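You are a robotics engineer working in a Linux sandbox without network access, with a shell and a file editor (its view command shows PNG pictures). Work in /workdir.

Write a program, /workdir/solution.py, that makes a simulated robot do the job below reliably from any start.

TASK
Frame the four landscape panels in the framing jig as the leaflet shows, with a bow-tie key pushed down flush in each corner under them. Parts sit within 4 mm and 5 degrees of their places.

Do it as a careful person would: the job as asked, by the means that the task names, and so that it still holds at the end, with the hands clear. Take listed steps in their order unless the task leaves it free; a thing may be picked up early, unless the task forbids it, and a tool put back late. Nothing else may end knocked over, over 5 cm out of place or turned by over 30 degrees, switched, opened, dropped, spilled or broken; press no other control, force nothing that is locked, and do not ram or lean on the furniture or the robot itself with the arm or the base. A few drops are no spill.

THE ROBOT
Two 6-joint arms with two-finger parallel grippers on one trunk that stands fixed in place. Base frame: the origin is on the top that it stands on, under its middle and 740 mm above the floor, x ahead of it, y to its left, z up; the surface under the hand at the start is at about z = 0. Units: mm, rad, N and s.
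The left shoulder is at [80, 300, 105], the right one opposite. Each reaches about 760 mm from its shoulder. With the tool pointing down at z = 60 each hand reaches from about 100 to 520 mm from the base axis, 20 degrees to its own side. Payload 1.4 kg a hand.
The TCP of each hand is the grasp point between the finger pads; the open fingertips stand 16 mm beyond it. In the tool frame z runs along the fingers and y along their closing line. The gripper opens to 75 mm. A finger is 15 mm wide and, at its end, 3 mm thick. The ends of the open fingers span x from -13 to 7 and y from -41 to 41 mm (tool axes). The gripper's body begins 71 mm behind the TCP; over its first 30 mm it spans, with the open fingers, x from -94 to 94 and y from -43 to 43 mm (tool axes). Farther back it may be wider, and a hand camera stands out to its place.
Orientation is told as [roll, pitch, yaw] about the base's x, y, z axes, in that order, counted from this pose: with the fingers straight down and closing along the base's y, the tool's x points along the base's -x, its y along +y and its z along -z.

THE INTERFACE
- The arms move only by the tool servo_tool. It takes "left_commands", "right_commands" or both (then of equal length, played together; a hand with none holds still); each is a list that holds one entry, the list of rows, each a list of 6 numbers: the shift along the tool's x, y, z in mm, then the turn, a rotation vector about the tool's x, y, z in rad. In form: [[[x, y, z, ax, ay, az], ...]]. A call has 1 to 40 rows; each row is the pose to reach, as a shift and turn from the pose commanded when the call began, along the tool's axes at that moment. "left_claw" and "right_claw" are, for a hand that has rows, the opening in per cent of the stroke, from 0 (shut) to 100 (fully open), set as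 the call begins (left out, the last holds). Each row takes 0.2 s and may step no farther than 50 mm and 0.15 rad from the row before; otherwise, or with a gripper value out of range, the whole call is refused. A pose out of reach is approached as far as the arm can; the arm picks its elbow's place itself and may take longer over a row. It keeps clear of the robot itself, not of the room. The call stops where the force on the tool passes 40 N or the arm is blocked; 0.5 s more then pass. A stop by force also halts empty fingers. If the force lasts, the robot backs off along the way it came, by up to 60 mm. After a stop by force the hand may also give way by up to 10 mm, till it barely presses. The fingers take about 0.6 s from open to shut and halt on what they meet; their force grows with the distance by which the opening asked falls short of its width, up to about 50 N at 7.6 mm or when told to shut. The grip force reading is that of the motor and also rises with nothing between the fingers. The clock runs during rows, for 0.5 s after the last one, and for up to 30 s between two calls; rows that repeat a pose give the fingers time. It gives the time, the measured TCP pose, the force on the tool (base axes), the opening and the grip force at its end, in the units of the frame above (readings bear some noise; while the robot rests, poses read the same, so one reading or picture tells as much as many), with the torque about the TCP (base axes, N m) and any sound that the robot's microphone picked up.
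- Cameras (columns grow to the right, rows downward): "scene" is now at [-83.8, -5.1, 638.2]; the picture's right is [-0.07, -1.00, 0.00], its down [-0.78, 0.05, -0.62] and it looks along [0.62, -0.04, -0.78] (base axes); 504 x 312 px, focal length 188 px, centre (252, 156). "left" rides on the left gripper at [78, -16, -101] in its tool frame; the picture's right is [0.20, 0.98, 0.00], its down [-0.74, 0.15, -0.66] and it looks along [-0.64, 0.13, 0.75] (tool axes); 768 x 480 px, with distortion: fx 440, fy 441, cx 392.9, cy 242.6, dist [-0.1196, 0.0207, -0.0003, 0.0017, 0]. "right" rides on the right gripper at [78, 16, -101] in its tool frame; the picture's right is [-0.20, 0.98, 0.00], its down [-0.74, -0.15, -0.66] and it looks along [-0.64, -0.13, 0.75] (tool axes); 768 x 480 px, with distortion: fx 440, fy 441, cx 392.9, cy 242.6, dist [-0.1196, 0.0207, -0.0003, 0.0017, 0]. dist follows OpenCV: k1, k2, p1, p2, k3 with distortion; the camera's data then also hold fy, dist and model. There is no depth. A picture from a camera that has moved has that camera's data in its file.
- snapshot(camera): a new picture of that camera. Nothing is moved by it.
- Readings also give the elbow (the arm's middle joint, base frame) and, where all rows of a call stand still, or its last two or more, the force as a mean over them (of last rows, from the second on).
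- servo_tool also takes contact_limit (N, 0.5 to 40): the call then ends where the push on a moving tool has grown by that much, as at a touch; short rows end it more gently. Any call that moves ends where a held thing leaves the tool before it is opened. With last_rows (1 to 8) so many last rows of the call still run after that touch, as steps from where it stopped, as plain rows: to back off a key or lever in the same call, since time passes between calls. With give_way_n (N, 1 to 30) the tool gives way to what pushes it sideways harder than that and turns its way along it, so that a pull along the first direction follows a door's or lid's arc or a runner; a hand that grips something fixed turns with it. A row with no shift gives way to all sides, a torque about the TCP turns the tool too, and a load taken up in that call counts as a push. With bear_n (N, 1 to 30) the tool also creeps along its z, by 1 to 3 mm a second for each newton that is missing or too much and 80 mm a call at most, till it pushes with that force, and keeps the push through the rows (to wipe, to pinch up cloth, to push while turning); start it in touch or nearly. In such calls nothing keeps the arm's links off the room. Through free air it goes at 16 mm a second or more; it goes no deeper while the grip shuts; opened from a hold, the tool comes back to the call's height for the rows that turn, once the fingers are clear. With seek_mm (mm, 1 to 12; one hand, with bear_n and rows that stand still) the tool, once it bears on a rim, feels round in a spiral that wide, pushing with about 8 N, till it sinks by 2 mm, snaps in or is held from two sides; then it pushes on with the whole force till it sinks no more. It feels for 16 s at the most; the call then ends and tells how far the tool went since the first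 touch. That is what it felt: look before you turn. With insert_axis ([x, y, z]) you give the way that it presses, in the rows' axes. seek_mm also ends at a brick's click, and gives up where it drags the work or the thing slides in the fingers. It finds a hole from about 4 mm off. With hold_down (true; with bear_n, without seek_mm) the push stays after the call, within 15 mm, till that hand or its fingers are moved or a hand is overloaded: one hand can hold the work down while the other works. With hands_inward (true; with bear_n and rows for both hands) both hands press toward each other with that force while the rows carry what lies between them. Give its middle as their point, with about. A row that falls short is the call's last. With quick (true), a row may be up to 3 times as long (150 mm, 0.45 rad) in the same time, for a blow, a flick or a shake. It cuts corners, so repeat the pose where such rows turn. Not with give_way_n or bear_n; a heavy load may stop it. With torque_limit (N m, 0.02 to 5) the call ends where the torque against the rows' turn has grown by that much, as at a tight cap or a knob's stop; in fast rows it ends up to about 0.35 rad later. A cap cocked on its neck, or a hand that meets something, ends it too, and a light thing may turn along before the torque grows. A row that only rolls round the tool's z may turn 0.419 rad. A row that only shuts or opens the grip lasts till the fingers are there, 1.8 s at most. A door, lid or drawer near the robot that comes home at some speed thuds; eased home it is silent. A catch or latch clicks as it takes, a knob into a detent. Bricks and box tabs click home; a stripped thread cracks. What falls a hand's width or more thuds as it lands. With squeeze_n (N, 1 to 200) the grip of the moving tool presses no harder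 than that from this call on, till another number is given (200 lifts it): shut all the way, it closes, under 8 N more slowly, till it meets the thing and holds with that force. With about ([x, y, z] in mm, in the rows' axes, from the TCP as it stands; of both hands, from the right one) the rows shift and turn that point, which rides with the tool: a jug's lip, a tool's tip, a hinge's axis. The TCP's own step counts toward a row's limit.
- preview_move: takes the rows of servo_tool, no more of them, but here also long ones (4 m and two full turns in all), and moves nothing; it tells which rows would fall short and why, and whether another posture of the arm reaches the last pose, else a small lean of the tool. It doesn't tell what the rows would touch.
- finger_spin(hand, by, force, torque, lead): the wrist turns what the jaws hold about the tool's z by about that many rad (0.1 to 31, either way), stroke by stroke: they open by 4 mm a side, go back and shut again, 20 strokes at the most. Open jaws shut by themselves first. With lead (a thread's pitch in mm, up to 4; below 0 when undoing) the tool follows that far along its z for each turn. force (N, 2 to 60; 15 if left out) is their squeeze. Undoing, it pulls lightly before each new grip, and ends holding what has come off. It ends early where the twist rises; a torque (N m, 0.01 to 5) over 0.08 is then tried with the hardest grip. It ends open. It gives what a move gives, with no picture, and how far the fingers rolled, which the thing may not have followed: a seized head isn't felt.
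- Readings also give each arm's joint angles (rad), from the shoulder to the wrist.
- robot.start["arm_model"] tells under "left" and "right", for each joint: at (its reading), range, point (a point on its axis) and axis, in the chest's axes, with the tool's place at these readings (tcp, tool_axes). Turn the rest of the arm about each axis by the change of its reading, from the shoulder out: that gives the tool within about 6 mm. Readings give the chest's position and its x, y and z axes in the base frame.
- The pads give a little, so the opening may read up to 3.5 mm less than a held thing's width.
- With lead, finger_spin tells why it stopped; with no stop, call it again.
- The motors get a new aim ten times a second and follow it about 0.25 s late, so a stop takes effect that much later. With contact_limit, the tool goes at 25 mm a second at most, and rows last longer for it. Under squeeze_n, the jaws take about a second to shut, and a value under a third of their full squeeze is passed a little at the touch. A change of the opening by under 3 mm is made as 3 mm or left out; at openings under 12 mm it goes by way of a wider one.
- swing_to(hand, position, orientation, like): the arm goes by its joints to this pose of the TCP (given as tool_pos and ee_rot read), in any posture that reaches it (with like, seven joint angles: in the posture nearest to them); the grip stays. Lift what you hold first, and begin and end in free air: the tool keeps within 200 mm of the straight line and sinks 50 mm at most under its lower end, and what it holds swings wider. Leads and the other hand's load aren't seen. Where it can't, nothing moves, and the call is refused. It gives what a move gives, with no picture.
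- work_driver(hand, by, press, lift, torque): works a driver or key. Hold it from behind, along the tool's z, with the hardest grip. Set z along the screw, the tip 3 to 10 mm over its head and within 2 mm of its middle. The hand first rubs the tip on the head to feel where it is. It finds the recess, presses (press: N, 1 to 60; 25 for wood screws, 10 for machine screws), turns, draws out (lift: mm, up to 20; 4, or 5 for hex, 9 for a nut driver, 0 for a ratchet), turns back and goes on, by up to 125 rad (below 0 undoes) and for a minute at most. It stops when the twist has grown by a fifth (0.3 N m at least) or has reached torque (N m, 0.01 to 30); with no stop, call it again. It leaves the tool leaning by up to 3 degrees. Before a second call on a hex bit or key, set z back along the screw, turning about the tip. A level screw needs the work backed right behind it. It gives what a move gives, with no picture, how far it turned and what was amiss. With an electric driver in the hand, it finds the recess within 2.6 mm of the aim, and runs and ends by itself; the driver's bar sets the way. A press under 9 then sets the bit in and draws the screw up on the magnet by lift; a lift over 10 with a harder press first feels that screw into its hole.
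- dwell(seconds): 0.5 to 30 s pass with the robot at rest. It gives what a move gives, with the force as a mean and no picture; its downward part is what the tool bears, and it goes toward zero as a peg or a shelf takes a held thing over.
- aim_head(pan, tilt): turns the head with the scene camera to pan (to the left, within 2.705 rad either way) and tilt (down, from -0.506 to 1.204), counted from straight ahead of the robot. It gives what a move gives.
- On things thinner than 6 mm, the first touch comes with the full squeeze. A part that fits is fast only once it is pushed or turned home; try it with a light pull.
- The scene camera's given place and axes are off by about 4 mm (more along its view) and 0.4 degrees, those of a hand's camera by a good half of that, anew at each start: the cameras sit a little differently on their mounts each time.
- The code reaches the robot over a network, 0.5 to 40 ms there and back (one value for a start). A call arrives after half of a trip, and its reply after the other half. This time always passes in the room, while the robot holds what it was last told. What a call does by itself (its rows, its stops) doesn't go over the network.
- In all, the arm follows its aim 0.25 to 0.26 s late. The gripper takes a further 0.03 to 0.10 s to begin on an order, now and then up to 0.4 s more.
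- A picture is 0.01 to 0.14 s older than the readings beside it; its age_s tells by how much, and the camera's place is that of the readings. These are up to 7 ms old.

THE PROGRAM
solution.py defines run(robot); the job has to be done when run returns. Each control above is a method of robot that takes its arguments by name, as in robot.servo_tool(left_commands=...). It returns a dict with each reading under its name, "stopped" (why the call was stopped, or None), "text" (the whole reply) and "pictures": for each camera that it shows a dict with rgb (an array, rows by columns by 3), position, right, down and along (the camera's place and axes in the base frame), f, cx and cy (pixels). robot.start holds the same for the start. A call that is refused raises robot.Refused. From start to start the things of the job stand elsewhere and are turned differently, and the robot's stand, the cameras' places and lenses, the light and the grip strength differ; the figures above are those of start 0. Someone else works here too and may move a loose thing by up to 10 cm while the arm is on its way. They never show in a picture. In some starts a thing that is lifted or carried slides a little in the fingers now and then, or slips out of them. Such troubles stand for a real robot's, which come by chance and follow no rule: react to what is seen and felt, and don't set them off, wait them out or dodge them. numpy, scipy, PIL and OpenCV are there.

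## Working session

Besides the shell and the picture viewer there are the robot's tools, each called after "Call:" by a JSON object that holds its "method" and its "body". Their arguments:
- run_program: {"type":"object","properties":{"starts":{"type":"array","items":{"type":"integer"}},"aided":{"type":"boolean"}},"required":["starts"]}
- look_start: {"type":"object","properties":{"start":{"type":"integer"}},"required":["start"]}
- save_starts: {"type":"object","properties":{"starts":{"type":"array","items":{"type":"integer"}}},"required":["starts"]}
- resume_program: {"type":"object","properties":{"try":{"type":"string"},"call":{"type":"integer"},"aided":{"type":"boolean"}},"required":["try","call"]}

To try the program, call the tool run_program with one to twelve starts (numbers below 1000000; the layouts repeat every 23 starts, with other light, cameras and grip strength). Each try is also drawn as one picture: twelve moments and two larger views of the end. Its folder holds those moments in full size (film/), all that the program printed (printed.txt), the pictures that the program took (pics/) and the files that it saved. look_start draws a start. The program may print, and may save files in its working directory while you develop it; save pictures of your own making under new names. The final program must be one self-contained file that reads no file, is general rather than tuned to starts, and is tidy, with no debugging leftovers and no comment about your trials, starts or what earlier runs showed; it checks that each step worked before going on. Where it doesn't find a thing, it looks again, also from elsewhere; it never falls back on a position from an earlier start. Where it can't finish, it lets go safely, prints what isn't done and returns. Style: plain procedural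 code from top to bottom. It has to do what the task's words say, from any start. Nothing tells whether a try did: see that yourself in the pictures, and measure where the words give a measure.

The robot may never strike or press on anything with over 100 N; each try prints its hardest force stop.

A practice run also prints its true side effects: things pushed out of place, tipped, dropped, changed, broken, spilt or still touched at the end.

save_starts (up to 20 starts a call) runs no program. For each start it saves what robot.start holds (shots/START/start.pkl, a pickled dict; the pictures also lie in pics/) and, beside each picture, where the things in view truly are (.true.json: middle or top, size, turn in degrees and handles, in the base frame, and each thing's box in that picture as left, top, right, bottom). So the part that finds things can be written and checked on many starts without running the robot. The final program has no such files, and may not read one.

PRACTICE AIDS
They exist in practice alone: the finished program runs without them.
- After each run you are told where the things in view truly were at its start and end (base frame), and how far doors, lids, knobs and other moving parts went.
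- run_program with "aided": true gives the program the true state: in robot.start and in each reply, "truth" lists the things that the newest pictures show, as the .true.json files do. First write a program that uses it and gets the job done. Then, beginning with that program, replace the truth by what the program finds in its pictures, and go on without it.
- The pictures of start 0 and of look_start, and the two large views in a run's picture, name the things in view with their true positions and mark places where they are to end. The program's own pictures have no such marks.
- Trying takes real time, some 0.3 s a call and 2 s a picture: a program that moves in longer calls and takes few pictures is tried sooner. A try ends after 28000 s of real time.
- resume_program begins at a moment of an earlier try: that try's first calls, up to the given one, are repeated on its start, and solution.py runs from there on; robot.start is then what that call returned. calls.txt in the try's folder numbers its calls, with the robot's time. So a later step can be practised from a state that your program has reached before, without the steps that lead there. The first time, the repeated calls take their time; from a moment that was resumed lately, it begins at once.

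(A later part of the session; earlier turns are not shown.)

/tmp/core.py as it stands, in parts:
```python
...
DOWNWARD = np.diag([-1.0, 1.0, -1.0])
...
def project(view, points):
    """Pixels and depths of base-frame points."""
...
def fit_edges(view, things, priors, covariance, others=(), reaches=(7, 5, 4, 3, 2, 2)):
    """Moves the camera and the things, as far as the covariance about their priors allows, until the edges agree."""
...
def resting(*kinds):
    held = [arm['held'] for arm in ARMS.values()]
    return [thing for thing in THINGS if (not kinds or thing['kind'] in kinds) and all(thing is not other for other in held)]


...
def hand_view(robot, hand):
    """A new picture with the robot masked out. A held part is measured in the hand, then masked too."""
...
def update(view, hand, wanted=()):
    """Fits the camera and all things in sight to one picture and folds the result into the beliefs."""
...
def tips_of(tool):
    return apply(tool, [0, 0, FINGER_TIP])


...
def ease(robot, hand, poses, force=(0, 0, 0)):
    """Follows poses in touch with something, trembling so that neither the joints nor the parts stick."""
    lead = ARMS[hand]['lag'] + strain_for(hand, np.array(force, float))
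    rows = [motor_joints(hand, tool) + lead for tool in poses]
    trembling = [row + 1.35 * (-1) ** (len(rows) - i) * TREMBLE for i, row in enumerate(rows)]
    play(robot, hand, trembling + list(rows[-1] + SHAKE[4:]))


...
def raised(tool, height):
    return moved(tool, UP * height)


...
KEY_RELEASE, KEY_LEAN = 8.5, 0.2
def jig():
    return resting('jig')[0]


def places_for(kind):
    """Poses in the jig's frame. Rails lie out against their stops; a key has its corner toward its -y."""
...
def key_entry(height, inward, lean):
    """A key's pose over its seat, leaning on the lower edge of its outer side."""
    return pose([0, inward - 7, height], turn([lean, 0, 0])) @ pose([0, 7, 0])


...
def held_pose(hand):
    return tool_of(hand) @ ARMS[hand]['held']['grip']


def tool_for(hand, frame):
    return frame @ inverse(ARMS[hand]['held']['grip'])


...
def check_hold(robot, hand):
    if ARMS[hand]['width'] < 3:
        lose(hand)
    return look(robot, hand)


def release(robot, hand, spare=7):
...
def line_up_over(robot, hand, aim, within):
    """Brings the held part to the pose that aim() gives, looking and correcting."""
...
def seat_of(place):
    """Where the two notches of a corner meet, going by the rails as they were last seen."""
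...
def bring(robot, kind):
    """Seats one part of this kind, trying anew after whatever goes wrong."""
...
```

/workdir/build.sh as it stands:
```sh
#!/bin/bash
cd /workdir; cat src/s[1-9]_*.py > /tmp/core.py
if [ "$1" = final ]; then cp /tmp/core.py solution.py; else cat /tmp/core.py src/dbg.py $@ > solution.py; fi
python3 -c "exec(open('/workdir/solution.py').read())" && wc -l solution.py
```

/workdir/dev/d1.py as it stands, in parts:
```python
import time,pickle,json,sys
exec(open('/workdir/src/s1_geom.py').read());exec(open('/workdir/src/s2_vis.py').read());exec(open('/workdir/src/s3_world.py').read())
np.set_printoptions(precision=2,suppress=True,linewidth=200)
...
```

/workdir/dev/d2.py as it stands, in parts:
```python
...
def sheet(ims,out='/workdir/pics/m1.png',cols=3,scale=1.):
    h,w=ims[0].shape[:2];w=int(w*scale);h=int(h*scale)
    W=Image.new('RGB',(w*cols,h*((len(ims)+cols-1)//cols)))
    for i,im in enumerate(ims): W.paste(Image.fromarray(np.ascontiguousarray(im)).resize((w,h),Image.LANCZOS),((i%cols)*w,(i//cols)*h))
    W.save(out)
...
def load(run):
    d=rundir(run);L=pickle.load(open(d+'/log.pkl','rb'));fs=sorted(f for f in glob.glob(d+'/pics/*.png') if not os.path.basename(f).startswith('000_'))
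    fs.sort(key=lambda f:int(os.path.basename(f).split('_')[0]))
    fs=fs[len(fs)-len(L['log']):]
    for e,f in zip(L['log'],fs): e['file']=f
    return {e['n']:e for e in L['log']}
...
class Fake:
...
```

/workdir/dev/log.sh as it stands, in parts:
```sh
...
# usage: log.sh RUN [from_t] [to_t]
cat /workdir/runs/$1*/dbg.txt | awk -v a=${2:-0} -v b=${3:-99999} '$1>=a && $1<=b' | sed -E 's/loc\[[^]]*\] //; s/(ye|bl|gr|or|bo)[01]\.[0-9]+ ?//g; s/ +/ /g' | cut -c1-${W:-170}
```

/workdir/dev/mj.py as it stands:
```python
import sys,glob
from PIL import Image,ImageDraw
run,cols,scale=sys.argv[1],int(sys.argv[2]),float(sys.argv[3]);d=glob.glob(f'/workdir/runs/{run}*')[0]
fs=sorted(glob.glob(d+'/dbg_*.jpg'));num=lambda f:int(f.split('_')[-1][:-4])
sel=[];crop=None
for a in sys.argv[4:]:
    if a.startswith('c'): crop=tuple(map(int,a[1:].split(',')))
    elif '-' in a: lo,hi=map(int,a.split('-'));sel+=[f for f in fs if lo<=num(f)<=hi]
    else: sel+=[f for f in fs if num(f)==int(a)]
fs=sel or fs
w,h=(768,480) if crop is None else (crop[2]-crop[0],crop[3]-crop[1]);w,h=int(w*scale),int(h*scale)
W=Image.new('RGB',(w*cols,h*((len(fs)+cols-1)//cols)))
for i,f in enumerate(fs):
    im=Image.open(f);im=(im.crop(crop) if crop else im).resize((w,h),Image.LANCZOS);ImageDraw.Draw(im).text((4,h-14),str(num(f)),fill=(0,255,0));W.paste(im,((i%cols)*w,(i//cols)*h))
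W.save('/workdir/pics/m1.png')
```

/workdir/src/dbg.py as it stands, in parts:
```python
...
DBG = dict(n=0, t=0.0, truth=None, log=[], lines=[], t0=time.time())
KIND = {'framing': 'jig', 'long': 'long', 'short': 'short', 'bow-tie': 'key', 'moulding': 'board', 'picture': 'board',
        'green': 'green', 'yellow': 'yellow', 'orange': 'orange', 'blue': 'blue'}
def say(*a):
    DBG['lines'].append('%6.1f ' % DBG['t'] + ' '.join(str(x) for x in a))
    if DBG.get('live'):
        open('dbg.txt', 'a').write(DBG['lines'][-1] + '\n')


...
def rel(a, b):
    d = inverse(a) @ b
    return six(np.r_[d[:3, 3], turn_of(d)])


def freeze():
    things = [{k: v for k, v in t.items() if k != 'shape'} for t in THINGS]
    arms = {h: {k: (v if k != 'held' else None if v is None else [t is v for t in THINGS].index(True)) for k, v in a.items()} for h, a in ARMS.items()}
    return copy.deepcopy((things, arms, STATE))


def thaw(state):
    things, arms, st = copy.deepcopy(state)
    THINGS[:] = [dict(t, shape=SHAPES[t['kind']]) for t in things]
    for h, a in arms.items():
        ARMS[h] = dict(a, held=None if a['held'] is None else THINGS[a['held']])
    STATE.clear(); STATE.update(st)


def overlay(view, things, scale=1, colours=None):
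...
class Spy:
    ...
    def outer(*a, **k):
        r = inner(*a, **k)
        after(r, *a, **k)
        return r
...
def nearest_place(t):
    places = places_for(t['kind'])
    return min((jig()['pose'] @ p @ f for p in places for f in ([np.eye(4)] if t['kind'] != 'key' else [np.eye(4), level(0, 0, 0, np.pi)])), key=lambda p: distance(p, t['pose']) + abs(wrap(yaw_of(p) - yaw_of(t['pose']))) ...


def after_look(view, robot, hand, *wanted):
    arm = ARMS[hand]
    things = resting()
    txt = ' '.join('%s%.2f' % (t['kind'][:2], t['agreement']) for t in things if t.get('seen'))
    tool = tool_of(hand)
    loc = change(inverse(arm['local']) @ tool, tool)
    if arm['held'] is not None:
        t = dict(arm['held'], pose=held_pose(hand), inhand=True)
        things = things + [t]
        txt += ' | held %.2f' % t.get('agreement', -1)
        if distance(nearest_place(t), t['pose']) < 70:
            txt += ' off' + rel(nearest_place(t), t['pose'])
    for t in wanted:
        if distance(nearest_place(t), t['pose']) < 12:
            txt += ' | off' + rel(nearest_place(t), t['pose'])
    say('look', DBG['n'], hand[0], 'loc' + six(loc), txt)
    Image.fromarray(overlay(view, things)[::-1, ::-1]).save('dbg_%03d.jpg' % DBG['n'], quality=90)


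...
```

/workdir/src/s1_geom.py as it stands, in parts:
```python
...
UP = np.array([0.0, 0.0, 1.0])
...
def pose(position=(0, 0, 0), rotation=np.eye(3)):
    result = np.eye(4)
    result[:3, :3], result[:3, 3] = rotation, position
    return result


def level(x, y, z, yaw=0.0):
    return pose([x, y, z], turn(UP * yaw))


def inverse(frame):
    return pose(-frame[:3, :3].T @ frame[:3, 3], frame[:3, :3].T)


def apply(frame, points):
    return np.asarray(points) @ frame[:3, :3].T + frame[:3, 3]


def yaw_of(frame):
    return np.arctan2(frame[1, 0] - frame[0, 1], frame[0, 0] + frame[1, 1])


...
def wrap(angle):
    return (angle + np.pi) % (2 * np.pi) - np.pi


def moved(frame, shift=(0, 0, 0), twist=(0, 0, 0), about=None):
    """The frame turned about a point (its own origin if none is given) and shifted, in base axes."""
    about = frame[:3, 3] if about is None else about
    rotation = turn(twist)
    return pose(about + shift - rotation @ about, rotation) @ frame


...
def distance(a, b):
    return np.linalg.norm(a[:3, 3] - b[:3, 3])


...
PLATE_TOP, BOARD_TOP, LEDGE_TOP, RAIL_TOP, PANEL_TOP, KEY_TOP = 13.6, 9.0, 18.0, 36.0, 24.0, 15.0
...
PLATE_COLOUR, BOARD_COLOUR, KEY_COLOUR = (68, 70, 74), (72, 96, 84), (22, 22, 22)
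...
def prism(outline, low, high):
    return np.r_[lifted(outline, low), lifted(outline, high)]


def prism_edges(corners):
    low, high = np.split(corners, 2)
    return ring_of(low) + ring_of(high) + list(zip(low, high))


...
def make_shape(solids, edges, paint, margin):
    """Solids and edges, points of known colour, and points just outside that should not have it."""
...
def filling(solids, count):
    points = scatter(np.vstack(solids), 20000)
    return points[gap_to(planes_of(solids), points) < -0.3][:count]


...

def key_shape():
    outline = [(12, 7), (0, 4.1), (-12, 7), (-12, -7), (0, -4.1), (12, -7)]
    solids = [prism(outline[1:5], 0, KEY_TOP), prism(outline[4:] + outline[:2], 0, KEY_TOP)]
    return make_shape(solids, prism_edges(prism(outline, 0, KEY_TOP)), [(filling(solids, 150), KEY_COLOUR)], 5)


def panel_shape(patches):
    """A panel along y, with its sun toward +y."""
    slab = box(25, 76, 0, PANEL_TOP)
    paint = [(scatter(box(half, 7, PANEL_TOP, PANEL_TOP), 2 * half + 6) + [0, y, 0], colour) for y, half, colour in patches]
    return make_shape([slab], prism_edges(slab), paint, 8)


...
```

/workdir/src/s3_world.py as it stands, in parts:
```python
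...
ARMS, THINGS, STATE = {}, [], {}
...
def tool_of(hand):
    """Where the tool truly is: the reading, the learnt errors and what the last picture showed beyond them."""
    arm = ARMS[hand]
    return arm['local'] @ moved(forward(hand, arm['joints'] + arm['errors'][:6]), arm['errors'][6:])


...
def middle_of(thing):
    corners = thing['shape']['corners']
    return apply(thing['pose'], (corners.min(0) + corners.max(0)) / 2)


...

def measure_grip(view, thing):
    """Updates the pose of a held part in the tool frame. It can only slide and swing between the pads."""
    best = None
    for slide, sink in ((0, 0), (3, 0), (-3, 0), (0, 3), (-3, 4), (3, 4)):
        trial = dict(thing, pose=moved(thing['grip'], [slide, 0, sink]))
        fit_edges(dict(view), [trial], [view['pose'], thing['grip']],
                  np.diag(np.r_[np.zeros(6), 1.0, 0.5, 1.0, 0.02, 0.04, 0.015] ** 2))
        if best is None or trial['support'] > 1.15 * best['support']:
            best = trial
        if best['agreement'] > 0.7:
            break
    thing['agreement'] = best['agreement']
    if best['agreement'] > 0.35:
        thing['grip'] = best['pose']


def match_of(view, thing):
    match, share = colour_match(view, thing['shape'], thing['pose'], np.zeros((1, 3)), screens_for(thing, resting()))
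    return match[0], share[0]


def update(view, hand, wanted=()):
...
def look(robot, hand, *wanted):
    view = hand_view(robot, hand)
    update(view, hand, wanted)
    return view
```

```bash
cd /workdir && python3 - <<'EOF'
import re
p='src/s1_geom.py';s=open(p).read()
old=s[s.index('def key_shape():'):s.index('def panel_shape')]
new='''def key_shape():
    """The bow-tie key as it shows in pictures, where its rounded edges make it a little smaller than it is."""
    outline, low, high = [(11.88, 6.8), (0, 3.8), (-11.88, 6.8), (-11.88, -6.8), (0, -3.8), (11.88, -6.8)], 0.25, KEY_TOP - 0.25
    solids = [prism(outline[1:5], low, high), prism(outline[4:] + outline[:2], low, high)]
    return make_shape(solids, prism_edges(prism(outline, low, high)), [(filling(solids, 150), KEY_COLOUR)], 5)


'''
open(p,'w').write(s.replace(old,new))
p='src/s3_world.py';s=open(p).read()
old=s[s.index('def measure_grip'):s.index('def match_of')]
new='''def measure_grip(view, thing):
    """Updates the pose of a held part in the tool frame. It can only slide and swing between the pads.

    The pads hide the ends of a key, so its size in the picture says nothing about its distance."""
    give, best = np.diag(np.r_[np.zeros(6), 1.0, 0.5, 1.0, 0.02, 0.04, 0.015] ** 2), None
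    ray = (thing['grip'][:3, 3] - view['pose'][:3, 3]) * [1, 0, 1]
    if thing['kind'] == 'key':
        give[6:9, 6:9] -= np.outer(ray, ray) / (ray @ ray)
    for slide, sink in ((0, 0), (3, 0), (-3, 0), (0, 3), (-3, 4), (3, 4)):
        trial = dict(thing, pose=moved(thing['grip'], [slide, 0, sink]))
        fit_edges(dict(view), [trial], [view['pose'], thing['grip']], give)
        if best is None or trial['support'] > 1.15 * best['support']:
            best = trial
        if best['agreement'] > 0.7:
            break
    thing['agreement'] = best['agreement']
    if best['agreement'] > 0.35:
        thing['grip'] = best['pose']


'''
open(p,'w').write(s.replace(old,new))
p='src/dbg.py';s=open(p).read()
s=s.replace('''    for t in wanted:
        if distance(nearest''','''    for t in ([things[-1]] if arm['held'] is not None else wanted):
        if distance(nearest_place(t), t['pose']) < 30:
            txt += true_text(t)
    for t in wanted:
        if distance(nearest''')
s=s.replace('''def after_look(''','''def true_text(t):
    tr = DBG['truth'] or []
    for u in tr:
        if u['name'] == 'framing jig':
            DBG['jig'] = level(*u['centre'][:2], 0, np.radians(u['yaw']))
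    same = [u for u in tr if KIND.get(u['name'].split()[0]) == t['kind']]
    if not same or 'jig' not in DBG:
        return ''
    u = min(same, key=lambda u: np.linalg.norm(np.array(u['centre']) - middle_of(t)))
    J = DBG['jig'] if abs(wrap(yaw_of(DBG['jig']) - yaw_of(jig()['pose']))) < 1 else DBG['jig'] @ level(0, 0, 0, np.pi)
    P = min((J @ p for p in places_for(t['kind'])), key=lambda p: np.linalg.norm(p[:3, 3] - u['centre']))
    d = apply(inverse(P), u['centre']) - [0, 0, u['size'][2] / 2]
    return ' TRUE[%.1f %.1f %.1f t%d y%.0f]' % (*d, u['tilt'], np.degrees(wrap(2 * (np.radians(u['yaw']) - yaw_of(P)))) / 2)


def after_look(''')
s=s.replace('''min((jig()['pose'] @ p @ f for p in places for f in ([np.eye(4)] if t['kind'] != 'key' else [np.eye(4), level(0, 0, 0, np.pi)]))''','''min(((jig()['pose'] @ p if t['kind'] != 'key' else seat_of(p)) @ f for p in places for f in ([np.eye(4)] if t['kind'] != 'key' else [np.eye(4), level(0, 0, 0, np.pi)]))''')
open(p,'w').write(s)
EOF
cat > dev/e20.py <<'EOF'

WATCHDOG = 600
def experiment(robot):
    thaw(pickle.load(open('/workdir/runs/018_start28/state_171.pkl', 'rb')))

    def insert(robot, hand, place):
        key = ARMS[hand]['held']
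        if (inverse(seat_of(place)) @ held_pose(hand))[0, 0] < 0:
            key['grip'] = key['grip'] @ level(0, 0, 0, np.pi)

        def path(first, last, rows):
            return [tool_for(hand, seat_of(place) @ key_entry(*stop)) for stop in np.linspace(first, last, rows + 1)[1:]]
        def tips():
            return apply(inverse(seat_of(place)), tips_of(tool_of(hand)))[2] - KEY_TOP
        over, dipped, aside, upright = (KEY_TOP + 4, 4, KEY_LEAN), (KEY_TOP - 2, 4, KEY_LEAN), (KEY_TOP - 3, -3, KEY_LEAN), (KEY_TOP - 4, -1.5, 0)
        line_up_over(robot, hand, lambda: seat_of(place) @ key_entry(*over), 0.8)
        ease(robot, hand, path(over, dipped, 4))
        check_hold(robot, hand)
        ease(robot, hand, path(dipped, aside, 6), -0.5 * UP)
        check_hold(robot, hand)
        ease(robot, hand, path(aside, upright, 8), -1 * UP)
        check_hold(robot, hand)
        pickle.dump(freeze(), open('state_%d.pkl' % robot.calls, 'wb'))
        for force in (2, 4, 7, 10, 14, 19, 25):
            z = (inverse(seat_of(place)) @ held_pose(hand))[2, 3]
            say('force', force, 'tips', tips())
            if tips() < 2.5:
                break
            ease(robot, hand, [tool_for(hand, seat_of(place) @ pose([0, 0, z - 1]))] * 2, -force * UP)
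            check_hold(robot, hand)
        z = (inverse(seat_of(place)) @ held_pose(hand))[2, 3]
        ease(robot, hand, [tool_for(hand, seat_of(place) @ pose([0, 0, z]))] * 2)
        check_hold(robot, hand)
        key = release(robot, hand, 6)
        look(robot, hand, key)
        slide(robot, hand, raised(tool_of(hand), 14), 5)
        look(robot, hand, key)
        pickle.dump(freeze(), open('state_%d.pkl' % robot.calls, 'wb'))
        return key
    globals()['seat_key'] = lambda robot, hand, place, option: insert(robot, hand, place)
    bring(robot, 'key')
    bring(robot, 'key')
EOF
./build.sh dev/e20.py; sed -i 's/s\/ +\/ \/g/s\/ (ji|lo|sh)[01]\\.[0-9]+\/\/g; s\/ +\/ \/g/' dev/log.sh; cat dev/log.sh
```

```text
1883 solution.py
#!/bin/bash
# usage: log.sh RUN [from_t] [to_t]
cat /workdir/runs/$1*/dbg.txt | awk -v a=${2:-0} -v b=${3:-99999} '$1>=a && $1<=b' | sed -E 's/loc\[[^]]*\] //; s/(ye|bl|gr|or|bo)[01]\.[0-9]+ ?//g; s/ (ji|lo|sh)[01]\.[0-9]+//g; s/ +/ /g' | cut -c1-${W:-170}
```

Call:
{"method": "resume_program", "body": {"try": "018_start28", "call": 171, "aided": true}}

```text
start 28: the program ran to its end; ended at 417 s after 80 calls; force stops 0; side effects: none; picture: runs/020_start28/film.png
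truly, at the start (base frame, mm): framing jig middle [315.0, -150.0, 13.0], turned -90.0 degrees; long frame rail middle [297.0, 88.0, 27.0], turned -1.0 degrees; short frame rail middle [417.0, 240.0, 27.0], turned 89.0 degrees; bow-tie key middle [191.0, 159.0, 16.0], turned 33.0 degrees; bow-tie key middle [217.0, 333.0, 16.0], turned 168.0 degrees; long frame rail middle [303.0, -386.0, 27.0], turned 176.0 degrees; short frame rail middle [410.0, -547.0, 27.0], turned 86.0 degrees; bow-tie key middle [153.0, -468.0, 16.0], turned -3.0 degrees; bow-tie key middle [151.0, -549.0, 16.0], turned 19.0 degrees; green landscape panel middle [328.0, -532.0, 21.0], turned 173.0 degrees; yellow landscape panel middle [251.0, 233.0, 21.0], turned -2.0 degrees; orange landscape panel middle [214.0, -608.0, 21.0], turned -9.0 degrees; blue landscape panel middle [333.0, 265.0, 21.0], turned -7.0 degrees; moulding board middle [299.0, 202.0, 5.0], turned -91.0 degrees; framing leaflet middle [629.0, -293.0, 133.0], turned -88.0 degrees; picture board middle [295.0, -500.0, 5.0], turned -94.0 degrees
truly, at the end (base frame, mm): framing jig middle [315.0, -150.0, 13.0], turned -90.0 degrees; long frame rail middle [390.0, -150.0, 32.0], turned 90.0 degrees; short frame rail middle [316.0, -30.0, 32.0], turned 180.0 degrees; bow-tie key middle [249.0, -40.0, 37.0], turned -142.0 degrees; bow-tie key middle [217.0, 333.0, 16.0], turned 168.0 degrees; long frame rail middle [240.0, -151.0, 32.0], turned -90.0 degrees; short frame rail middle [315.0, -269.0, 32.0], turned 0.0 degrees; bow-tie key middle [153.0, -468.0, 16.0], turned -3.0 degrees; green landscape panel middle [328.0, -532.0, 21.0], turned 173.0 degrees; yellow landscape panel middle [251.0, 233.0, 21.0], turned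 -2.0 degrees; orange landscape panel middle [214.0, -608.0, 21.0], turned -9.0 degrees; blue landscape panel middle [333.0, 265.0, 21.0], turned -7.0 degrees; moulding board middle [299.0, 202.0, 5.0], turned -91.0 degrees
sim 417 s, real 167 s, calls 80
```

```bash
cd /workdir && W=200 dev/log.sh 020_start28 0 700
```

```text
 0.0 PLAN key [ 157. -552.] right final [ 252. -264.] pitch 0 cost 0.2 open 42
 304.8 look 2 r ke0.82
 311.1 look 6 r ke0.85
 317.6 look 10 r ke0.80
 320.7 look 13 r | held 0.80
 320.7 picked w 22.7 grip err [-0.0 1.2 0.2 -0.6 0.1 0.1]
 324.6 look 15 r | held 0.75 off[0.8 1.2 54.1 -1.2 -0.2 -0.1]
 330.8 look 18 r | held 0.69 off[-0.3 3.5 19.9 12.9 -0.1 0.2] TRUE[-0.7 1.7 20.9 t12 y1]
 333.7 ease [-0.4 2.8 13.8 11.4 -0.1 -0.1] aim [0.0 3.9 14.4 11.5 0.0 -0.0] F [-0.5 0.3 -1.2]
 333.7 look 20 r | held 0.62 off[-0.2 2.7 13.6 11.5 -0.1 -0.2] TRUE[-0.7 1.7 14.9 t10 y0]
 337.0 ease [0.4 0.2 14.5 12.2 -0.2 0.0] aim [0.0 -3.1 13.4 11.5 0.0 0.0] F [ 1.9 -0.5 1.6]
 337.0 look 22 r | held 0.57 off[0.4 -0.0 14.7 12.1 -0.1 -0.3] TRUE[-0.7 -1.2 15.9 t11 y0]
 340.7 ease [-0.6 -1.5 9.0 0.2 0.0 -0.0] aim [0.0 -1.5 11.0 0.0 0.0 0.0] F [-0.3 1.1 -2.2]
 340.7 look 24 r | held 0.47 off[-0.3 -0.3 9.1 -0.2 -0.2 0.1] TRUE[-0.7 0.2 9.9 t1 y1]
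 340.7 force 2 tips 2.540671347117076
 343.3 ease [0.1 0.9 7.2 0.3 0.0 0.1] aim [0.0 0.0 8.1 0.0 0.0 -0.0] F [1.6 0.5 2.1]
 343.3 look 26 r | held 0.46 off[-0.3 -0.3 7.3 -0.3 0.0 0.2] TRUE[-0.7 0.2 7.9 t1 y1]
 343.3 force 4 tips 0.7119804698444412
 345.9 ease [0.4 0.2 7.5 0.1 -0.1 0.0] aim [0.0 0.0 7.3 -0.0 0.0 0.0] F [ 2.2 0.4 -0.6]
 345.9 look 28 r | held 0.50 off[0.3 0.3 7.6 0.3 -0.1 -0.0] TRUE[0.0 0.9 8.9 t0 y0]
 347.6 look 30 r ke0.68 TRUE[-0.7 0.2 -0.1 t0 y1] | off[-1.0 -4.0 6.4 1.3 -0.1 -0.1]
 349.3 look 32 r ke0.86 TRUE[-0.7 0.2 -0.1 t0 y1] | off[-0.9 -3.6 6.5 1.8 -0.1 -0.0]
 352.3 look 35 r ke0.75 TRUE[-0.7 0.2 -0.1 t0 y1] | off[-0.9 -3.4 6.6 1.9 -0.1 -0.0]
 352.3 DONE key call 35
 352.3 PLAN key [195. 157.] right final [252. -38.] pitch 9 cost 0.9 open 42
 356.3 look 37 r ke0.66
 360.3 look 40 r ke0.76
 366.8 look 44 r ke0.78
 370.3 look 47 r ke0.72 | held 0.71
 370.3 picked w 23.0 grip err [-0.2 -0.3 -1.8 -1.8 -0.0 -0.1]
 375.7 look 49 r | held 0.78 off[0.6 -1.9 51.0 -3.4 0.5 -0.1]
 379.7 look 51 r | held 0.71 off[-0.8 4.4 20.1 10.0 0.3 -0.4] TRUE[-1.4 -0.5 22.9 t13 y0]
 382.8 ease [-0.2 2.9 14.1 11.4 0.1 -0.2] aim [0.0 3.9 14.4 11.5 -0.0 -0.0] F [0.1 0. 0.5]
 382.8 look 53 r | held 0.54 off[-0.2 2.9 14.4 10.6 0.3 -0.2] TRUE[-0.7 -1.2 16.9 t14 y0]
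 386.2 ease [0.8 1.0 14.4 12.3 -0.1 -0.3] aim [0.0 -3.1 13.4 11.5 -0.0 -0.0] F [-0.5 -2. -0.6]
 386.2 look 55 r | held 0.52 off[0.6 1.9 14.1 12.1 -0.0 -0.3] TRUE[0.0 -3.3 16.9 t16 y0]
 390.1 ease [-0.9 -0.6 11.9 0.5 0.0 -0.4] aim [0.0 -1.5 11.0 -0.0 0.0 0.0] F [0.4 0.8 2.1]
 390.1 look 57 r | held 0.56 off[0.0 -1.8 12.2 0.9 -0.1 -0.2] TRUE[0.0 -4.7 15.9 t5 y0]
 390.1 force 2 tips 4.478392352658563
 392.7 ease [-0.3 -0.9 12.2 -0.3 0.2 0.2] aim [0.0 0.0 11.2 -0.0 0.0 -0.0] F [-0.1 -0.3 1. ]
 392.7 look 59 r | held 0.51 off[-0.3 -1.6 12.0 -0.5 0.2 0.3] TRUE[-0.7 -4.0 15.9 t3 y0]
 392.7 force 4 tips 4.281073264711672
 395.3 ease [-0.4 -1.2 11.9 -0.4 0.3 -0.0] aim [-0.0 -0.0 11.0 -0.0 -0.0 -0.0] F [0.4 2.3 4.4]
 395.3 look 61 r | held 0.52 off[-0.2 -1.5 12.0 -0.4 0.3 0.0] TRUE[-0.7 -4.0 15.9 t3 y0]
 395.3 force 7 tips 4.3030332285368615
 397.8 ease [-0.2 -1.6 11.8 -0.1 -0.0 0.2] aim [0.0 -0.0 11.0 -0.0 -0.0 -0.0] F [-0.6 -1.1 5.2]
 397.8 look 63 r | held 0.55 off[-0.3 -1.4 11.9 -0.2 -0.0 0.1] TRUE[-0.7 -4.0 15.9 t4 y0]
 397.8 force 10 tips 4.208273645248159
 400.3 ease [-0.8 -1.1 11.4 -0.2 0.0 -0.0] aim [0.0 0.0 10.9 -0.0 -0.0 0.0] F [-0.8 1.1 10.1]
 400.3 look 65 r | held 0.54 off[-0.4 -1.4 11.9 -0.3 0.1 0.1] TRUE[-0.7 -4.0 15.9 t4 y0]
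 400.3 force 14 tips 4.206209245053969
 403.0 ease [-0.4 -1.4 11.7 -0.1 0.0 0.1] aim [0.0 0.0 10.9 0.0 -0.0 0.0] F [-0.7 0.7 13.8]
 403.0 look 67 r | held 0.54 off[-0.4 -1.3 11.8 -0.1 0.0 0.0] TRUE[-0.7 -4.0 15.9 t4 y0]
 403.0 force 19 tips 4.1052200161253225
 405.5 ease [-0.6 -1.3 11.8 -0.1 -0.2 0.2] aim [0.0 0.0 10.8 0.0 0.0 -0.0] F [-0.3 0. 19. ]
 405.5 look 69 r | held 0.56 off[-0.6 -1.3 11.8 -0.0 -0.2 0.2] TRUE[-0.7 -4.0 15.9 t4 y0]
 405.5 force 25 tips 4.0644215739154745
 408.1 ease [-0.6 -0.7 11.2 0.0 -0.0 0.0] aim [0.0 0.0 10.8 0.0 -0.0 0.0] F [-1.9 -0.9 22.5]
 408.1 look 71 r | held 0.57 off[-0.7 -1.3 11.7 -0.2 0.1 0.2] TRUE[-2.1 -4.0 15.9 t3 y0]
 411.0 ease [-0.8 -1.8 13.2 -0.6 0.2 0.0] aim [0.0 0.0 11.7 -0.0 -0.0 0.0] F [0. 0.3 1.2]
 411.0 look 73 r | held 0.55 off[-0.6 -1.1 11.9 -0.2 -0.1 -0.0] TRUE[-1.4 -3.3 15.9 t4 y0]
 412.7 look 75 r TRUE[0.0 2.4 12.9 t52 y-7] | off[-0.6 -1.1 11.9 -0.2 -0.1 -0.0]
 414.3 look 77 r TRUE[0.7 3.1 12.9 t51 y-7]
 417.0 look 80 r TRUE[0.7 3.1 12.9 t51 y-7] | off[-0.7 -1.6 11.9 -0.2 -0.1 0.0]
 417.0 DONE key call 80
 417.0 left errors [-0.66 0.51 -0.57 1.36 -0.41 1.32] [ 3.62 0.06 -1.32]
 417.0 right errors [ 1.61 -0.09 0.31 -2.58 3.96 2.92] [-3.99 -0.72 1.44]
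```

```bash
cd /workdir && cat > dev/zk.py <<'EOF'
exec(open('/workdir/dev/d2.py').read())
# zoomed overlays: zk.py RUN n n n   (replays the look)
run=sys.argv[1];L=load(run);ims=[]
for n in map(int,sys.argv[2:]):
    e=L[n];thaw(e['state']);hand=e['camera']
    view=hand_view(Fake(e),hand);arm=ARMS[hand]
    k=arm['held'] or min(resting('key'),key=lambda k:distance(k,tool_of(hand)) if False else distance(k['pose'],tool_of(hand)))
    update(view,hand,[k] if arm['held'] is None else [])
    things=resting()+([dict(k,pose=held_pose(hand),inhand=True)] if arm['held'] is not None else [])
    P=things[-1]['pose'] if arm['held'] is not None else k['pose']
    print(n,'in tool',rel(tool_of(hand),P@pose(rotation=DOWNWARD)),'agree %.2f'%k['agreement'],P[:3,3])
    v=dict(view,image=255*(view['image']/255)**.5)
    c=(project(view,apply(P,[[0,0,7.]]))[0][0]*4).astype(int);im=overlay(v,things,4)
    im=np.pad(im,((300,300),(300,300),(0,0)))[c[1]+60:c[1]+540,c[0]+60:c[0]+540]
    ims.append(im[::-1,::-1])
sheet(ims,cols=4)
EOF
python3 dev/zk.py 020_start28 6 10 13 18 40 44 47 51
```

```text
6 in tool [0.7 0.2 41.5 0.3 -0.2 89.9] agree 0.85 [ 157.09 -551.16    9.06]
10 in tool [1.1 -0.1 23.3 -0.0 0.1 89.9] agree 0.80 [ 156.98 -551.15    9.39]
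13 in tool [0.9 -0.1 23.2 -0.4 -0.5 90.1] agree 0.80 [ 157.23 -550.27   67.54]
18 in tool [1.2 -0.2 23.4 0.4 0.1 90.3] agree 0.69 [ 254.32 -260.23   37.56]
40 in tool [2.5 1.2 40.9 7.0 6.2 90.0] agree 0.76 [192.37 159.75   7.35]
44 in tool [1.4 -0.8 22.8 6.1 6.7 90.1] agree 0.78 [192.51 160.12   7.74]
47 in tool [0.1 -0.2 22.0 5.3 5.4 89.8] agree 0.71 [191.58 159.64  69.67]
51 in tool [0.4 -0.4 22.2 9.0 9.3 89.7] agree 0.71 [255.71 -40.93  37.46]
```

View /workdir/pics/m1.png

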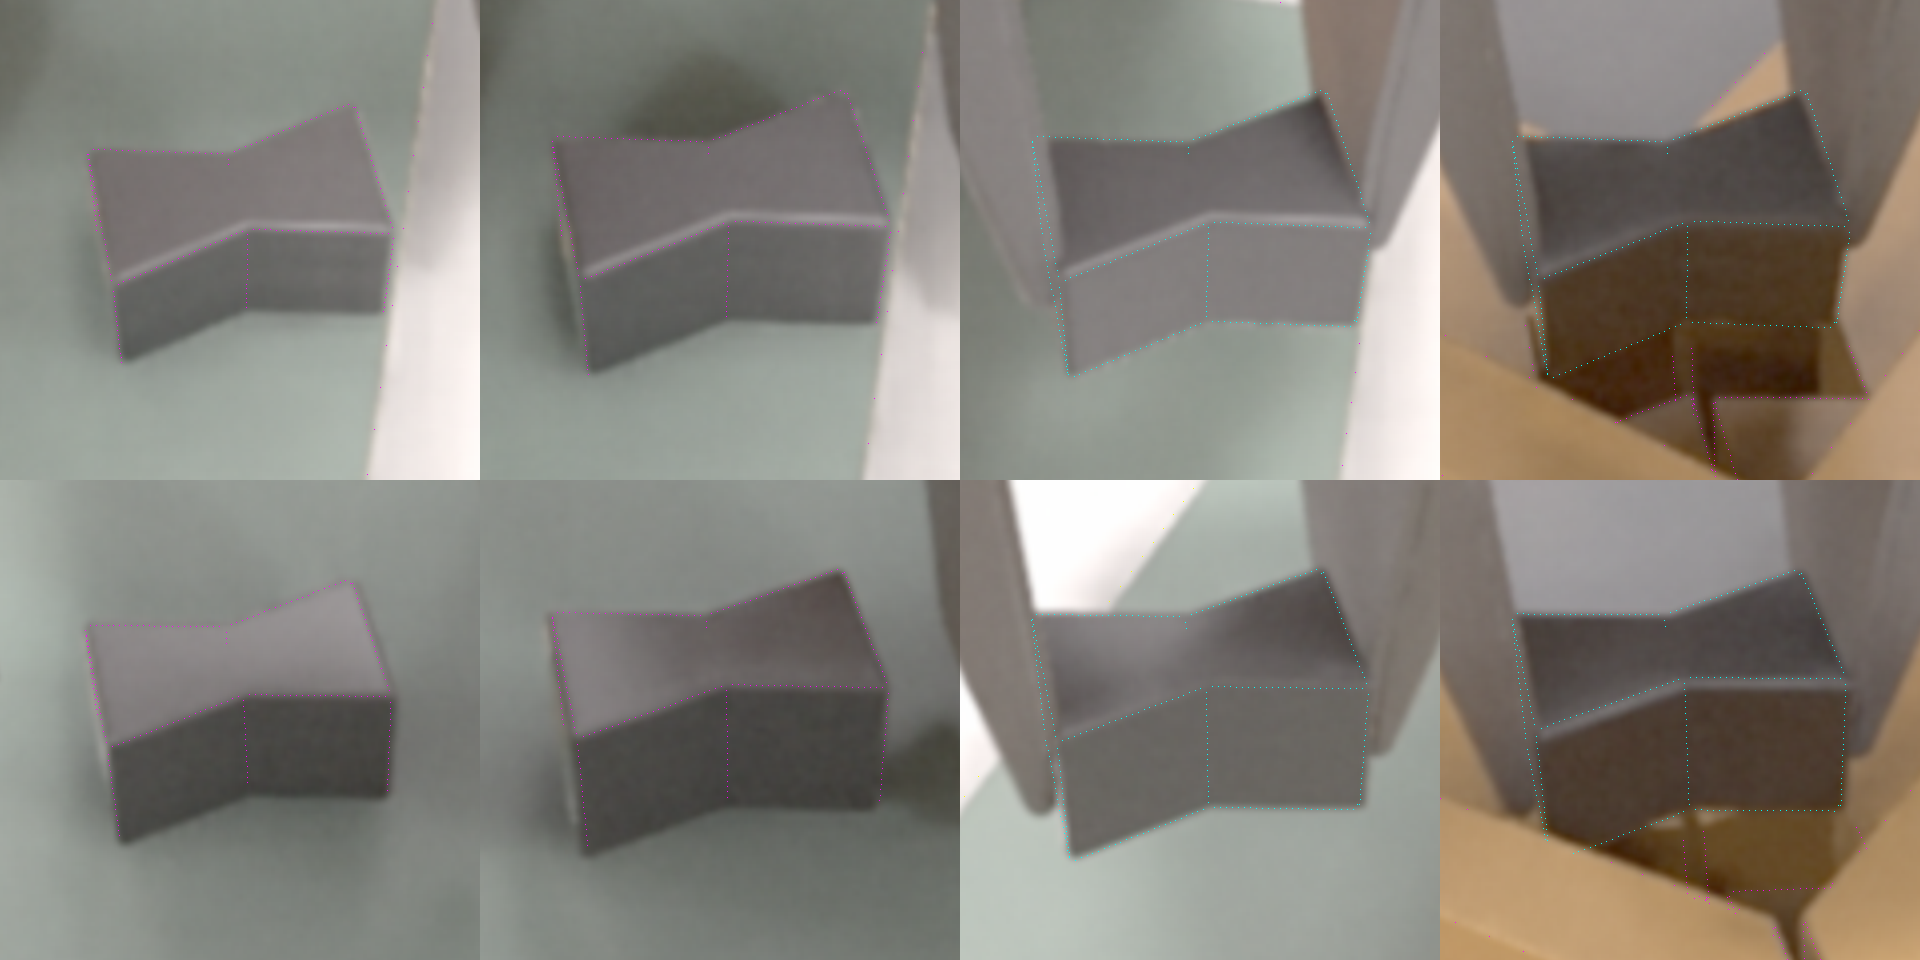

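```bash
cd /workdir && python3 dev/mj.py 020_start28 2 1.2 26 57 51 77; grep -E "look (18|20|22|24|26|49|51|53|55|57|59) " runs/020_start28/dbg.txt | cut -c1-200
```

```text
 330.8 look 18 r loc[-0.0 -0.2 0.4 0.1 -0.3 0.0] ji0.68 lo0.89 sh0.92 sh0.70 lo0.90 bo0.86 | held 0.69 off[-0.3 3.5 19.9 12.9 -0.1 0.2] TRUE[-0.7 1.7 20.9 t12 y1]
 333.7 look 20 r loc[0.2 -0.4 0.1 0.1 -0.2 0.0] ji0.64 lo0.90 sh0.92 sh0.69 lo0.88 bo0.87 | held 0.62 off[-0.2 2.7 13.6 11.5 -0.1 -0.2] TRUE[-0.7 1.7 14.9 t10 y0]
 337.0 look 22 r loc[0.3 -0.5 0.3 0.1 -0.3 -0.1] ji0.65 lo0.87 sh0.92 sh0.70 lo0.88 bo0.85 | held 0.57 off[0.4 -0.0 14.7 12.1 -0.1 -0.3] TRUE[-0.7 -1.2 15.9 t11 y0]
 340.7 look 24 r loc[1.3 0.3 0.4 0.1 -0.4 -0.1] ji0.72 lo0.79 sh0.84 bo0.88 | held 0.47 off[-0.3 -0.3 9.1 -0.2 -0.2 0.1] TRUE[-0.7 0.2 9.9 t1 y1]
 343.3 look 26 r loc[0.4 -0.2 0.6 -0.0 -0.2 -0.0] ji0.72 lo0.80 sh0.87 bo0.88 | held 0.46 off[-0.3 -0.3 7.3 -0.3 0.0 0.2] TRUE[-0.7 0.2 7.9 t1 y1]
 375.7 look 49 r loc[0.5 0.2 -0.1 -0.0 -0.4 0.2] ji0.86 lo0.85 sh0.96 lo0.92 bo0.70 | held 0.78 off[0.6 -1.9 51.0 -3.4 0.5 -0.1]
 379.7 look 51 r loc[1.4 -0.0 -0.5 0.0 -0.4 -0.1] ji0.71 lo0.80 sh0.94 lo0.95 bo0.76 | held 0.71 off[-0.8 4.4 20.1 10.0 0.3 -0.4] TRUE[-1.4 -0.5 22.9 t13 y0]
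 382.8 look 53 r loc[1.4 -0.1 -0.1 0.1 -0.3 -0.0] ji0.68 lo0.70 sh0.90 lo0.95 bo0.78 | held 0.54 off[-0.2 2.9 14.4 10.6 0.3 -0.2] TRUE[-0.7 -1.2 16.9 t14 y0]
 386.2 look 55 r loc[2.0 -0.5 -0.4 0.1 -0.3 -0.0] ji0.70 lo0.69 sh0.91 lo0.87 bo0.81 | held 0.52 off[0.6 1.9 14.1 12.1 -0.0 -0.3] TRUE[0.0 -3.3 16.9 t16 y0]
 390.1 look 57 r loc[0.6 -0.1 0.0 -0.1 -0.3 0.1] lo0.81 sh0.94 lo0.91 bo0.67 | held 0.56 off[0.0 -1.8 12.2 0.9 -0.1 -0.2] TRUE[0.0 -4.7 15.9 t5 y0]
 392.7 look 59 r loc[0.2 0.2 -0.2 0.0 -0.3 0.1] ji0.71 lo0.80 sh0.95 lo0.91 bo0.72 | held 0.51 off[-0.3 -1.6 12.0 -0.5 0.2 0.3] TRUE[-0.7 -4.0 15.9 t3 y0]
```

View /workdir/pics/m1.png

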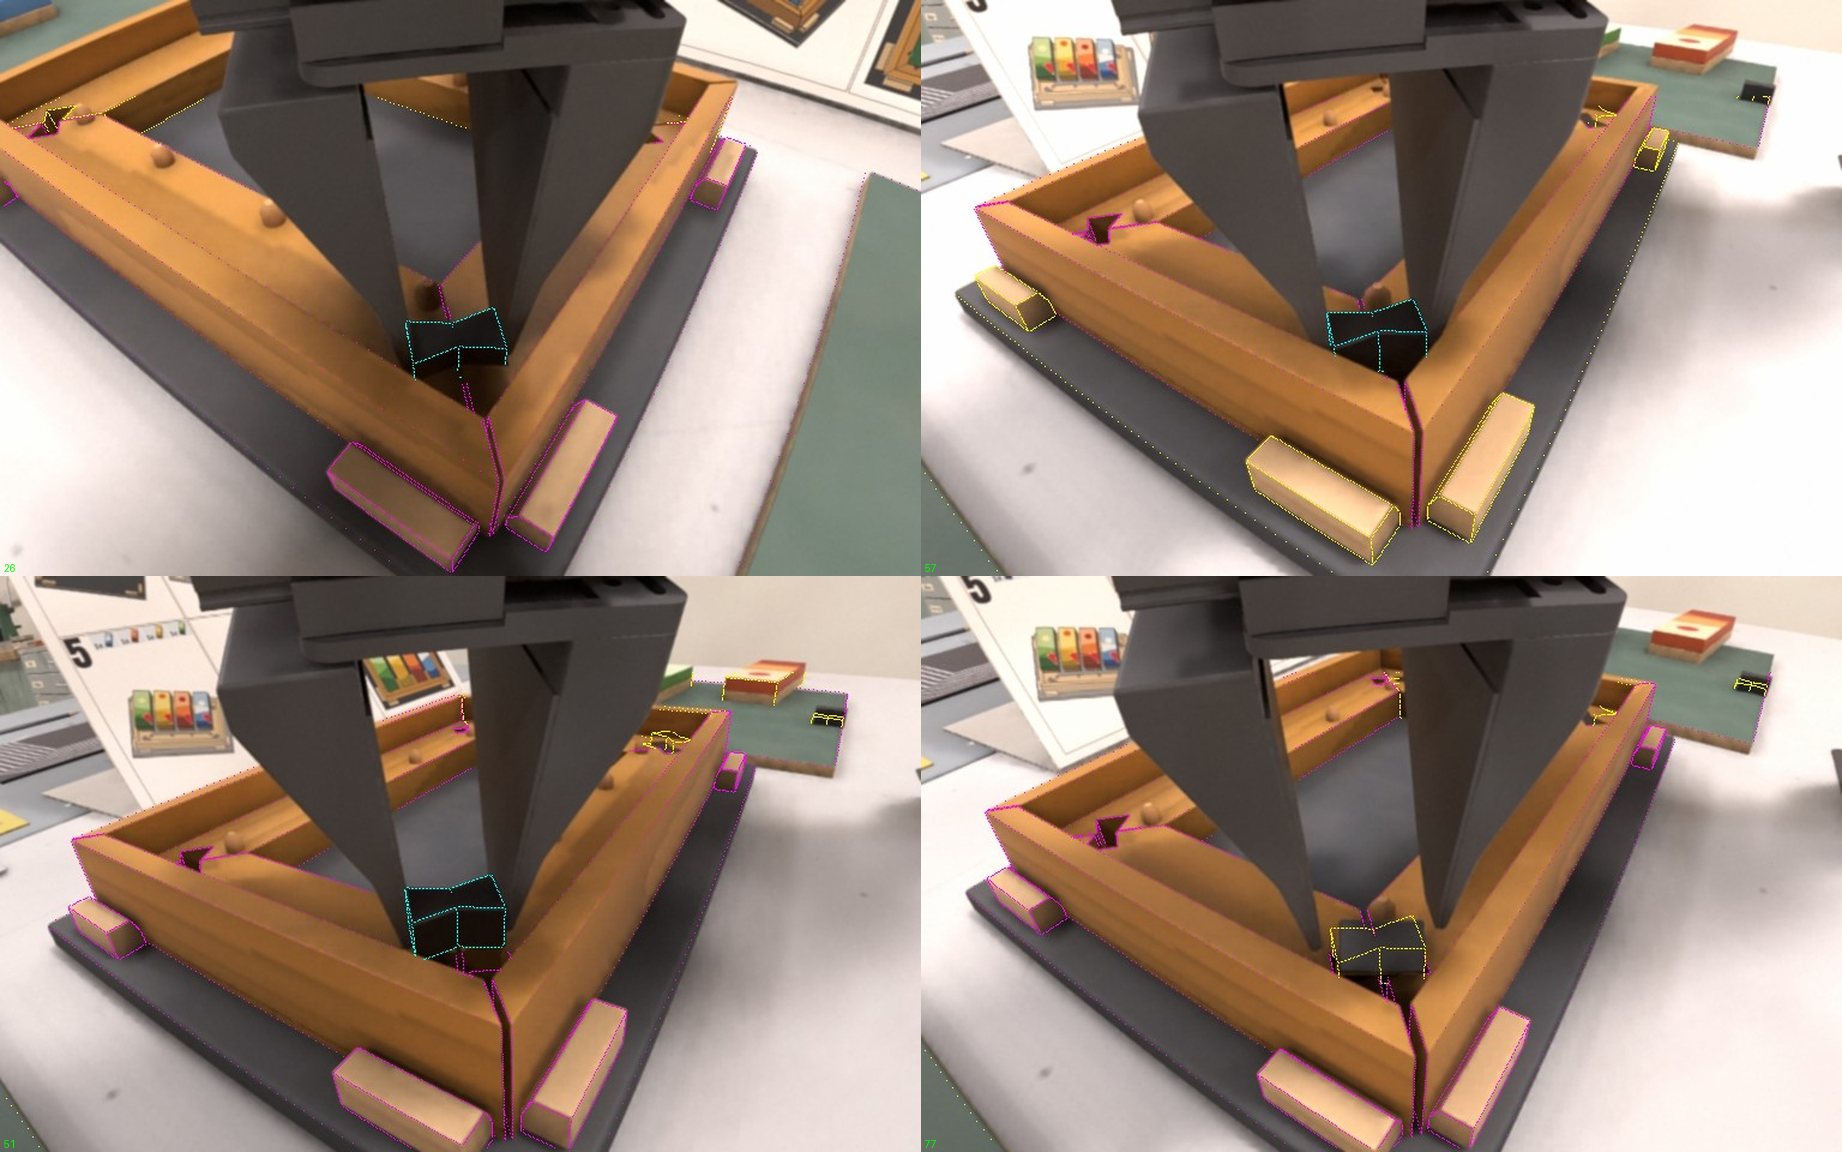

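```bash
cd /workdir && ls shots | tr '\n' ' '; cat dev/t15.py; python3 - <<'EOF'
import json,glob
for s in range(23):
    seen={}
    for f in glob.glob(f'/workdir/shots/{s}/pics/*.true.json'):
        d=json.load(open(f)); d=d if isinstance(d,list) else d.get('things',d)
        for t in d: seen[(t['name'],tuple(t['centre']))]=t
    ks=[t for t in seen.values() if 'key' in t['name']]
    j=[t for t in seen.values() if 'jig' in t['name']][0]
    print(s,'jig',j['centre'][:2],j['yaw'],'|',' '.join('(%d,%d y%d t%d z%d-%d)'%(*t['centre'][:2],t['yaw'],t['tilt'],*t['foot_top_z']) for t in ks),'|',' '.join('%s(%d,%d y%d t%d z%d-%d)'%(t['name'][:2],*t['centre'][:2],t['yaw'],t['tilt'],*t['foot_top_z']) for t in seen.values() if t['tilt'] and ('rail' in t['name'] or 'panel' in t['name'])))
EOF
```

```text
0 1 10 11 12 13 14 15 16 17 18 19 2 20 21 22 3 4 5 6 7 8 9 exec(open('/workdir/dev/d2.py').read())
for s in sys.argv[1:]:
    L=load('011_start'+s);seen={}
    for e in L.values():
        for t in true_things(e['truth'] or []): seen[(t['kind'],)+tuple(t['pose'][:2,3].round())]=t
    thaw(L[sorted(L)[2]]['state'])
    for t in seen.values():
        T=t['pose']
        if t['kind'] in RAIL_HALF or t['kind'] in PANEL_ORDER: pass
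        add_thing(t['kind'],T,np.ones(6))
    out=[]
    for kind in ('long', 'long', 'short', 'short') + ('key',) * 4 + PANEL_ORDER:
      for _ in range(3):
        t0=time.time()
        taken = [part['place'] for part in resting(kind) if part['placed']]
        places = [place for place in places_for(kind) if all(distance(place, other) > 20 for other in taken)]
        goals = [raised(jig()['pose'] @ place, KEY_RELEASE if kind == 'key' else 0) for place in places]
        p=plan_move([part for part in resting(kind) if not part['placed']], goals)
        if p is None: out.append(kind+':NONE');break
        g=inverse(p['option']['grip'])
        out.append('%s:%s%s%.0f/%.1f(%.0fs)'%(kind[:2],p['hand'][0],'' if p['final'] else 'RELAY',np.degrees(np.arccos(-g[2,2])),p['cost'],time.time()-t0))
        p['part']['pose']=p['goal']
        if p['final']:
            pl=min(places,key=lambda place: distance(jig()['pose'] @ place, p['goal']));p['part'].update(placed=True,place=pl,pose=jig()['pose']@pl);break
    print(s,' '.join(out))
0 jig [287.0, -130.0] 3.0 | (187,156 y151 t0 z9-24) (162,295 y-174 t44 z-1-28) (119,-528 y-81 t0 z0-15) | 
1 jig [315.0, -150.0] -90.0 | (194,175 y-96 t0 z9-24) (200,304 y65 t0 z9-24) (199,-488 y-25 t0 z9-24) (146,-533 y-74 t0 z0-15) | 
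2 jig [315.0, -100.0] -90.0 | (173,185 y-13 t0 z9-24) (274,-614 y-48 t0 z0-15) (173,-558 y80 t0 z9-24) | 
3 jig [315.0, -150.0] -90.0 | (124,-29 y63 t0 z0-15) (254,356 y0 t180 z0-15) (316,-615 y42 t0 z9-24) (166,-590 y126 t0 z9-24) | 
4 jig [315.0, -150.0] -90.0 | (100,-14 y-168 t0 z0-15) (180,328 y59 t0 z9-24) (167,-438 y103 t0 z9-24) (114,-577 y33 t0 z0-15) | 
5 jig [315.0, -150.0] -90.0 | (191,159 y33 t0 z9-24) (217,333 y168 t0 z9-24) (153,-468 y-3 t0 z9-24) (151,-549 y19 t0 z9-24) | 
6 jig [315.0, -150.0] -90.0 | (131,-39 y109 t0 z0-15) (169,305 y138 t0 z9-24) (141,-625 y-15 t0 z0-15) | 
7 jig [315.0, -100.0] -90.0 | (132,40 y-54 t0 z0-15) (187,344 y-90 t0 z9-24) (346,-588 y114 t42 z-1-26) (143,-509 y95 t0 z0-15) | 
8 jig [315.0, -150.0] -90.0 | (164,15 y148 t0 z0-15) (212,305 y-149 t0 z9-24) (161,-463 y33 t0 z9-24) (119,-597 y-11 t0 z0-15) | sh(487,279 y-62 t9 z-4-54) sh(492,-553 y-3 t4 z0-51) or(248,-628 y165 t6 z0-41)
9 jig [315.0, -150.0] -90.0 | (143,-40 y-18 t0 z0-15) (165,306 y-179 t0 z9-24) (153,-475 y24 t43 z-1-26) (196,-600 y-7 t0 z9-24) | sh(491,215 y-135 t7 z-4-53)
10 jig [315.0, -100.0] -90.0 | (155,17 y-163 t0 z0-15) (143,296 y-158 t0 z0-15) (147,-587 y85 t0 z0-15) | sh(484,278 y-72 t11 z-3-52)
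11 jig [276.0, -126.0] 174.0 | (178,172 y11 t0 z9-24) (156,269 y-22 t0 z9-24) (178,-365 y58 t0 z9-24) (203,-557 y-128 t0 z9-24) | 
12 jig [315.0, -100.0] -90.0 | (151,46 y69 t0 z0-15) (167,300 y3 t0 z9-24) (206,-418 y73 t0 z9-24) (142,-484 y-40 t0 z0-15) | sh(481,302 y89 t19 z0-50)
13 jig [315.0, -100.0] -90.0 | (153,33 y-27 t0 z0-15) (154,301 y136 t38 z-1-28) (286,-594 y7 t90 z0-14) (152,-554 y-151 t0 z9-24) | 
14 jig [315.0, -150.0] -90.0 | (98,-14 y-148 t0 z0-15) (207,224 y-150 t0 z9-24) (192,-469 y-169 t0 z9-24) (165,-567 y-167 t0 z9-24) | 
15 jig [315.0, -150.0] -90.0 | (90,10 y71 t0 z0-15) (235,333 y179 t0 z0-15) (155,-555 y87 t0 z9-24) | sh(480,274 y116 t7 z0-52)
16 jig [315.0, -150.0] -90.0 | (124,-21 y-179 t0 z0-15) (183,333 y-10 t0 z9-24) (157,-526 y-126 t0 z9-24) | 
17 jig [315.0, -150.0] -90.0 | (150,-54 y-130 t0 z0-15) (180,261 y160 t0 z9-24) (199,-490 y-148 t0 z9-24) (208,-569 y-113 t0 z9-24) | sh(497,-551 y171 t4 z0-50)
18 jig [273.0, -128.0] 176.0 | (210,168 y117 t0 z9-24) (185,251 y-2 t0 z9-24) | 
19 jig [315.0, -150.0] -90.0 | (180,133 y-118 t0 z9-24) (140,270 y-9 t0 z0-15) (183,-480 y15 t0 z9-24) (164,-614 y-56 t0 z9-24) | sh(478,201 y128 t6 z0-53)
20 jig [315.0, -150.0] -90.0 | (193,160 y-100 t0 z9-24) (201,199 y141 t0 z9-24) (185,-622 y-116 t0 z9-24) | sh(490,265 y-111 t9 z-3-51)
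21 jig [315.0, -150.0] -90.0 | (201,113 y13 t0 z9-24) (163,291 y174 t0 z9-24) (172,-514 y129 t0 z9-24) (45,-551 y-7 t0 z0-15) | sh(476,213 y118 t7 z0-53)
22 jig [315.0, -100.0] -90.0 | (199,180 y155 t0 z9-24) (167,259 y-144 t0 z9-24) (166,-431 y-25 t0 z9-24) (92,-497 y61 t0 z0-15) | sh(473,292 y129 t6 z0-53)
```

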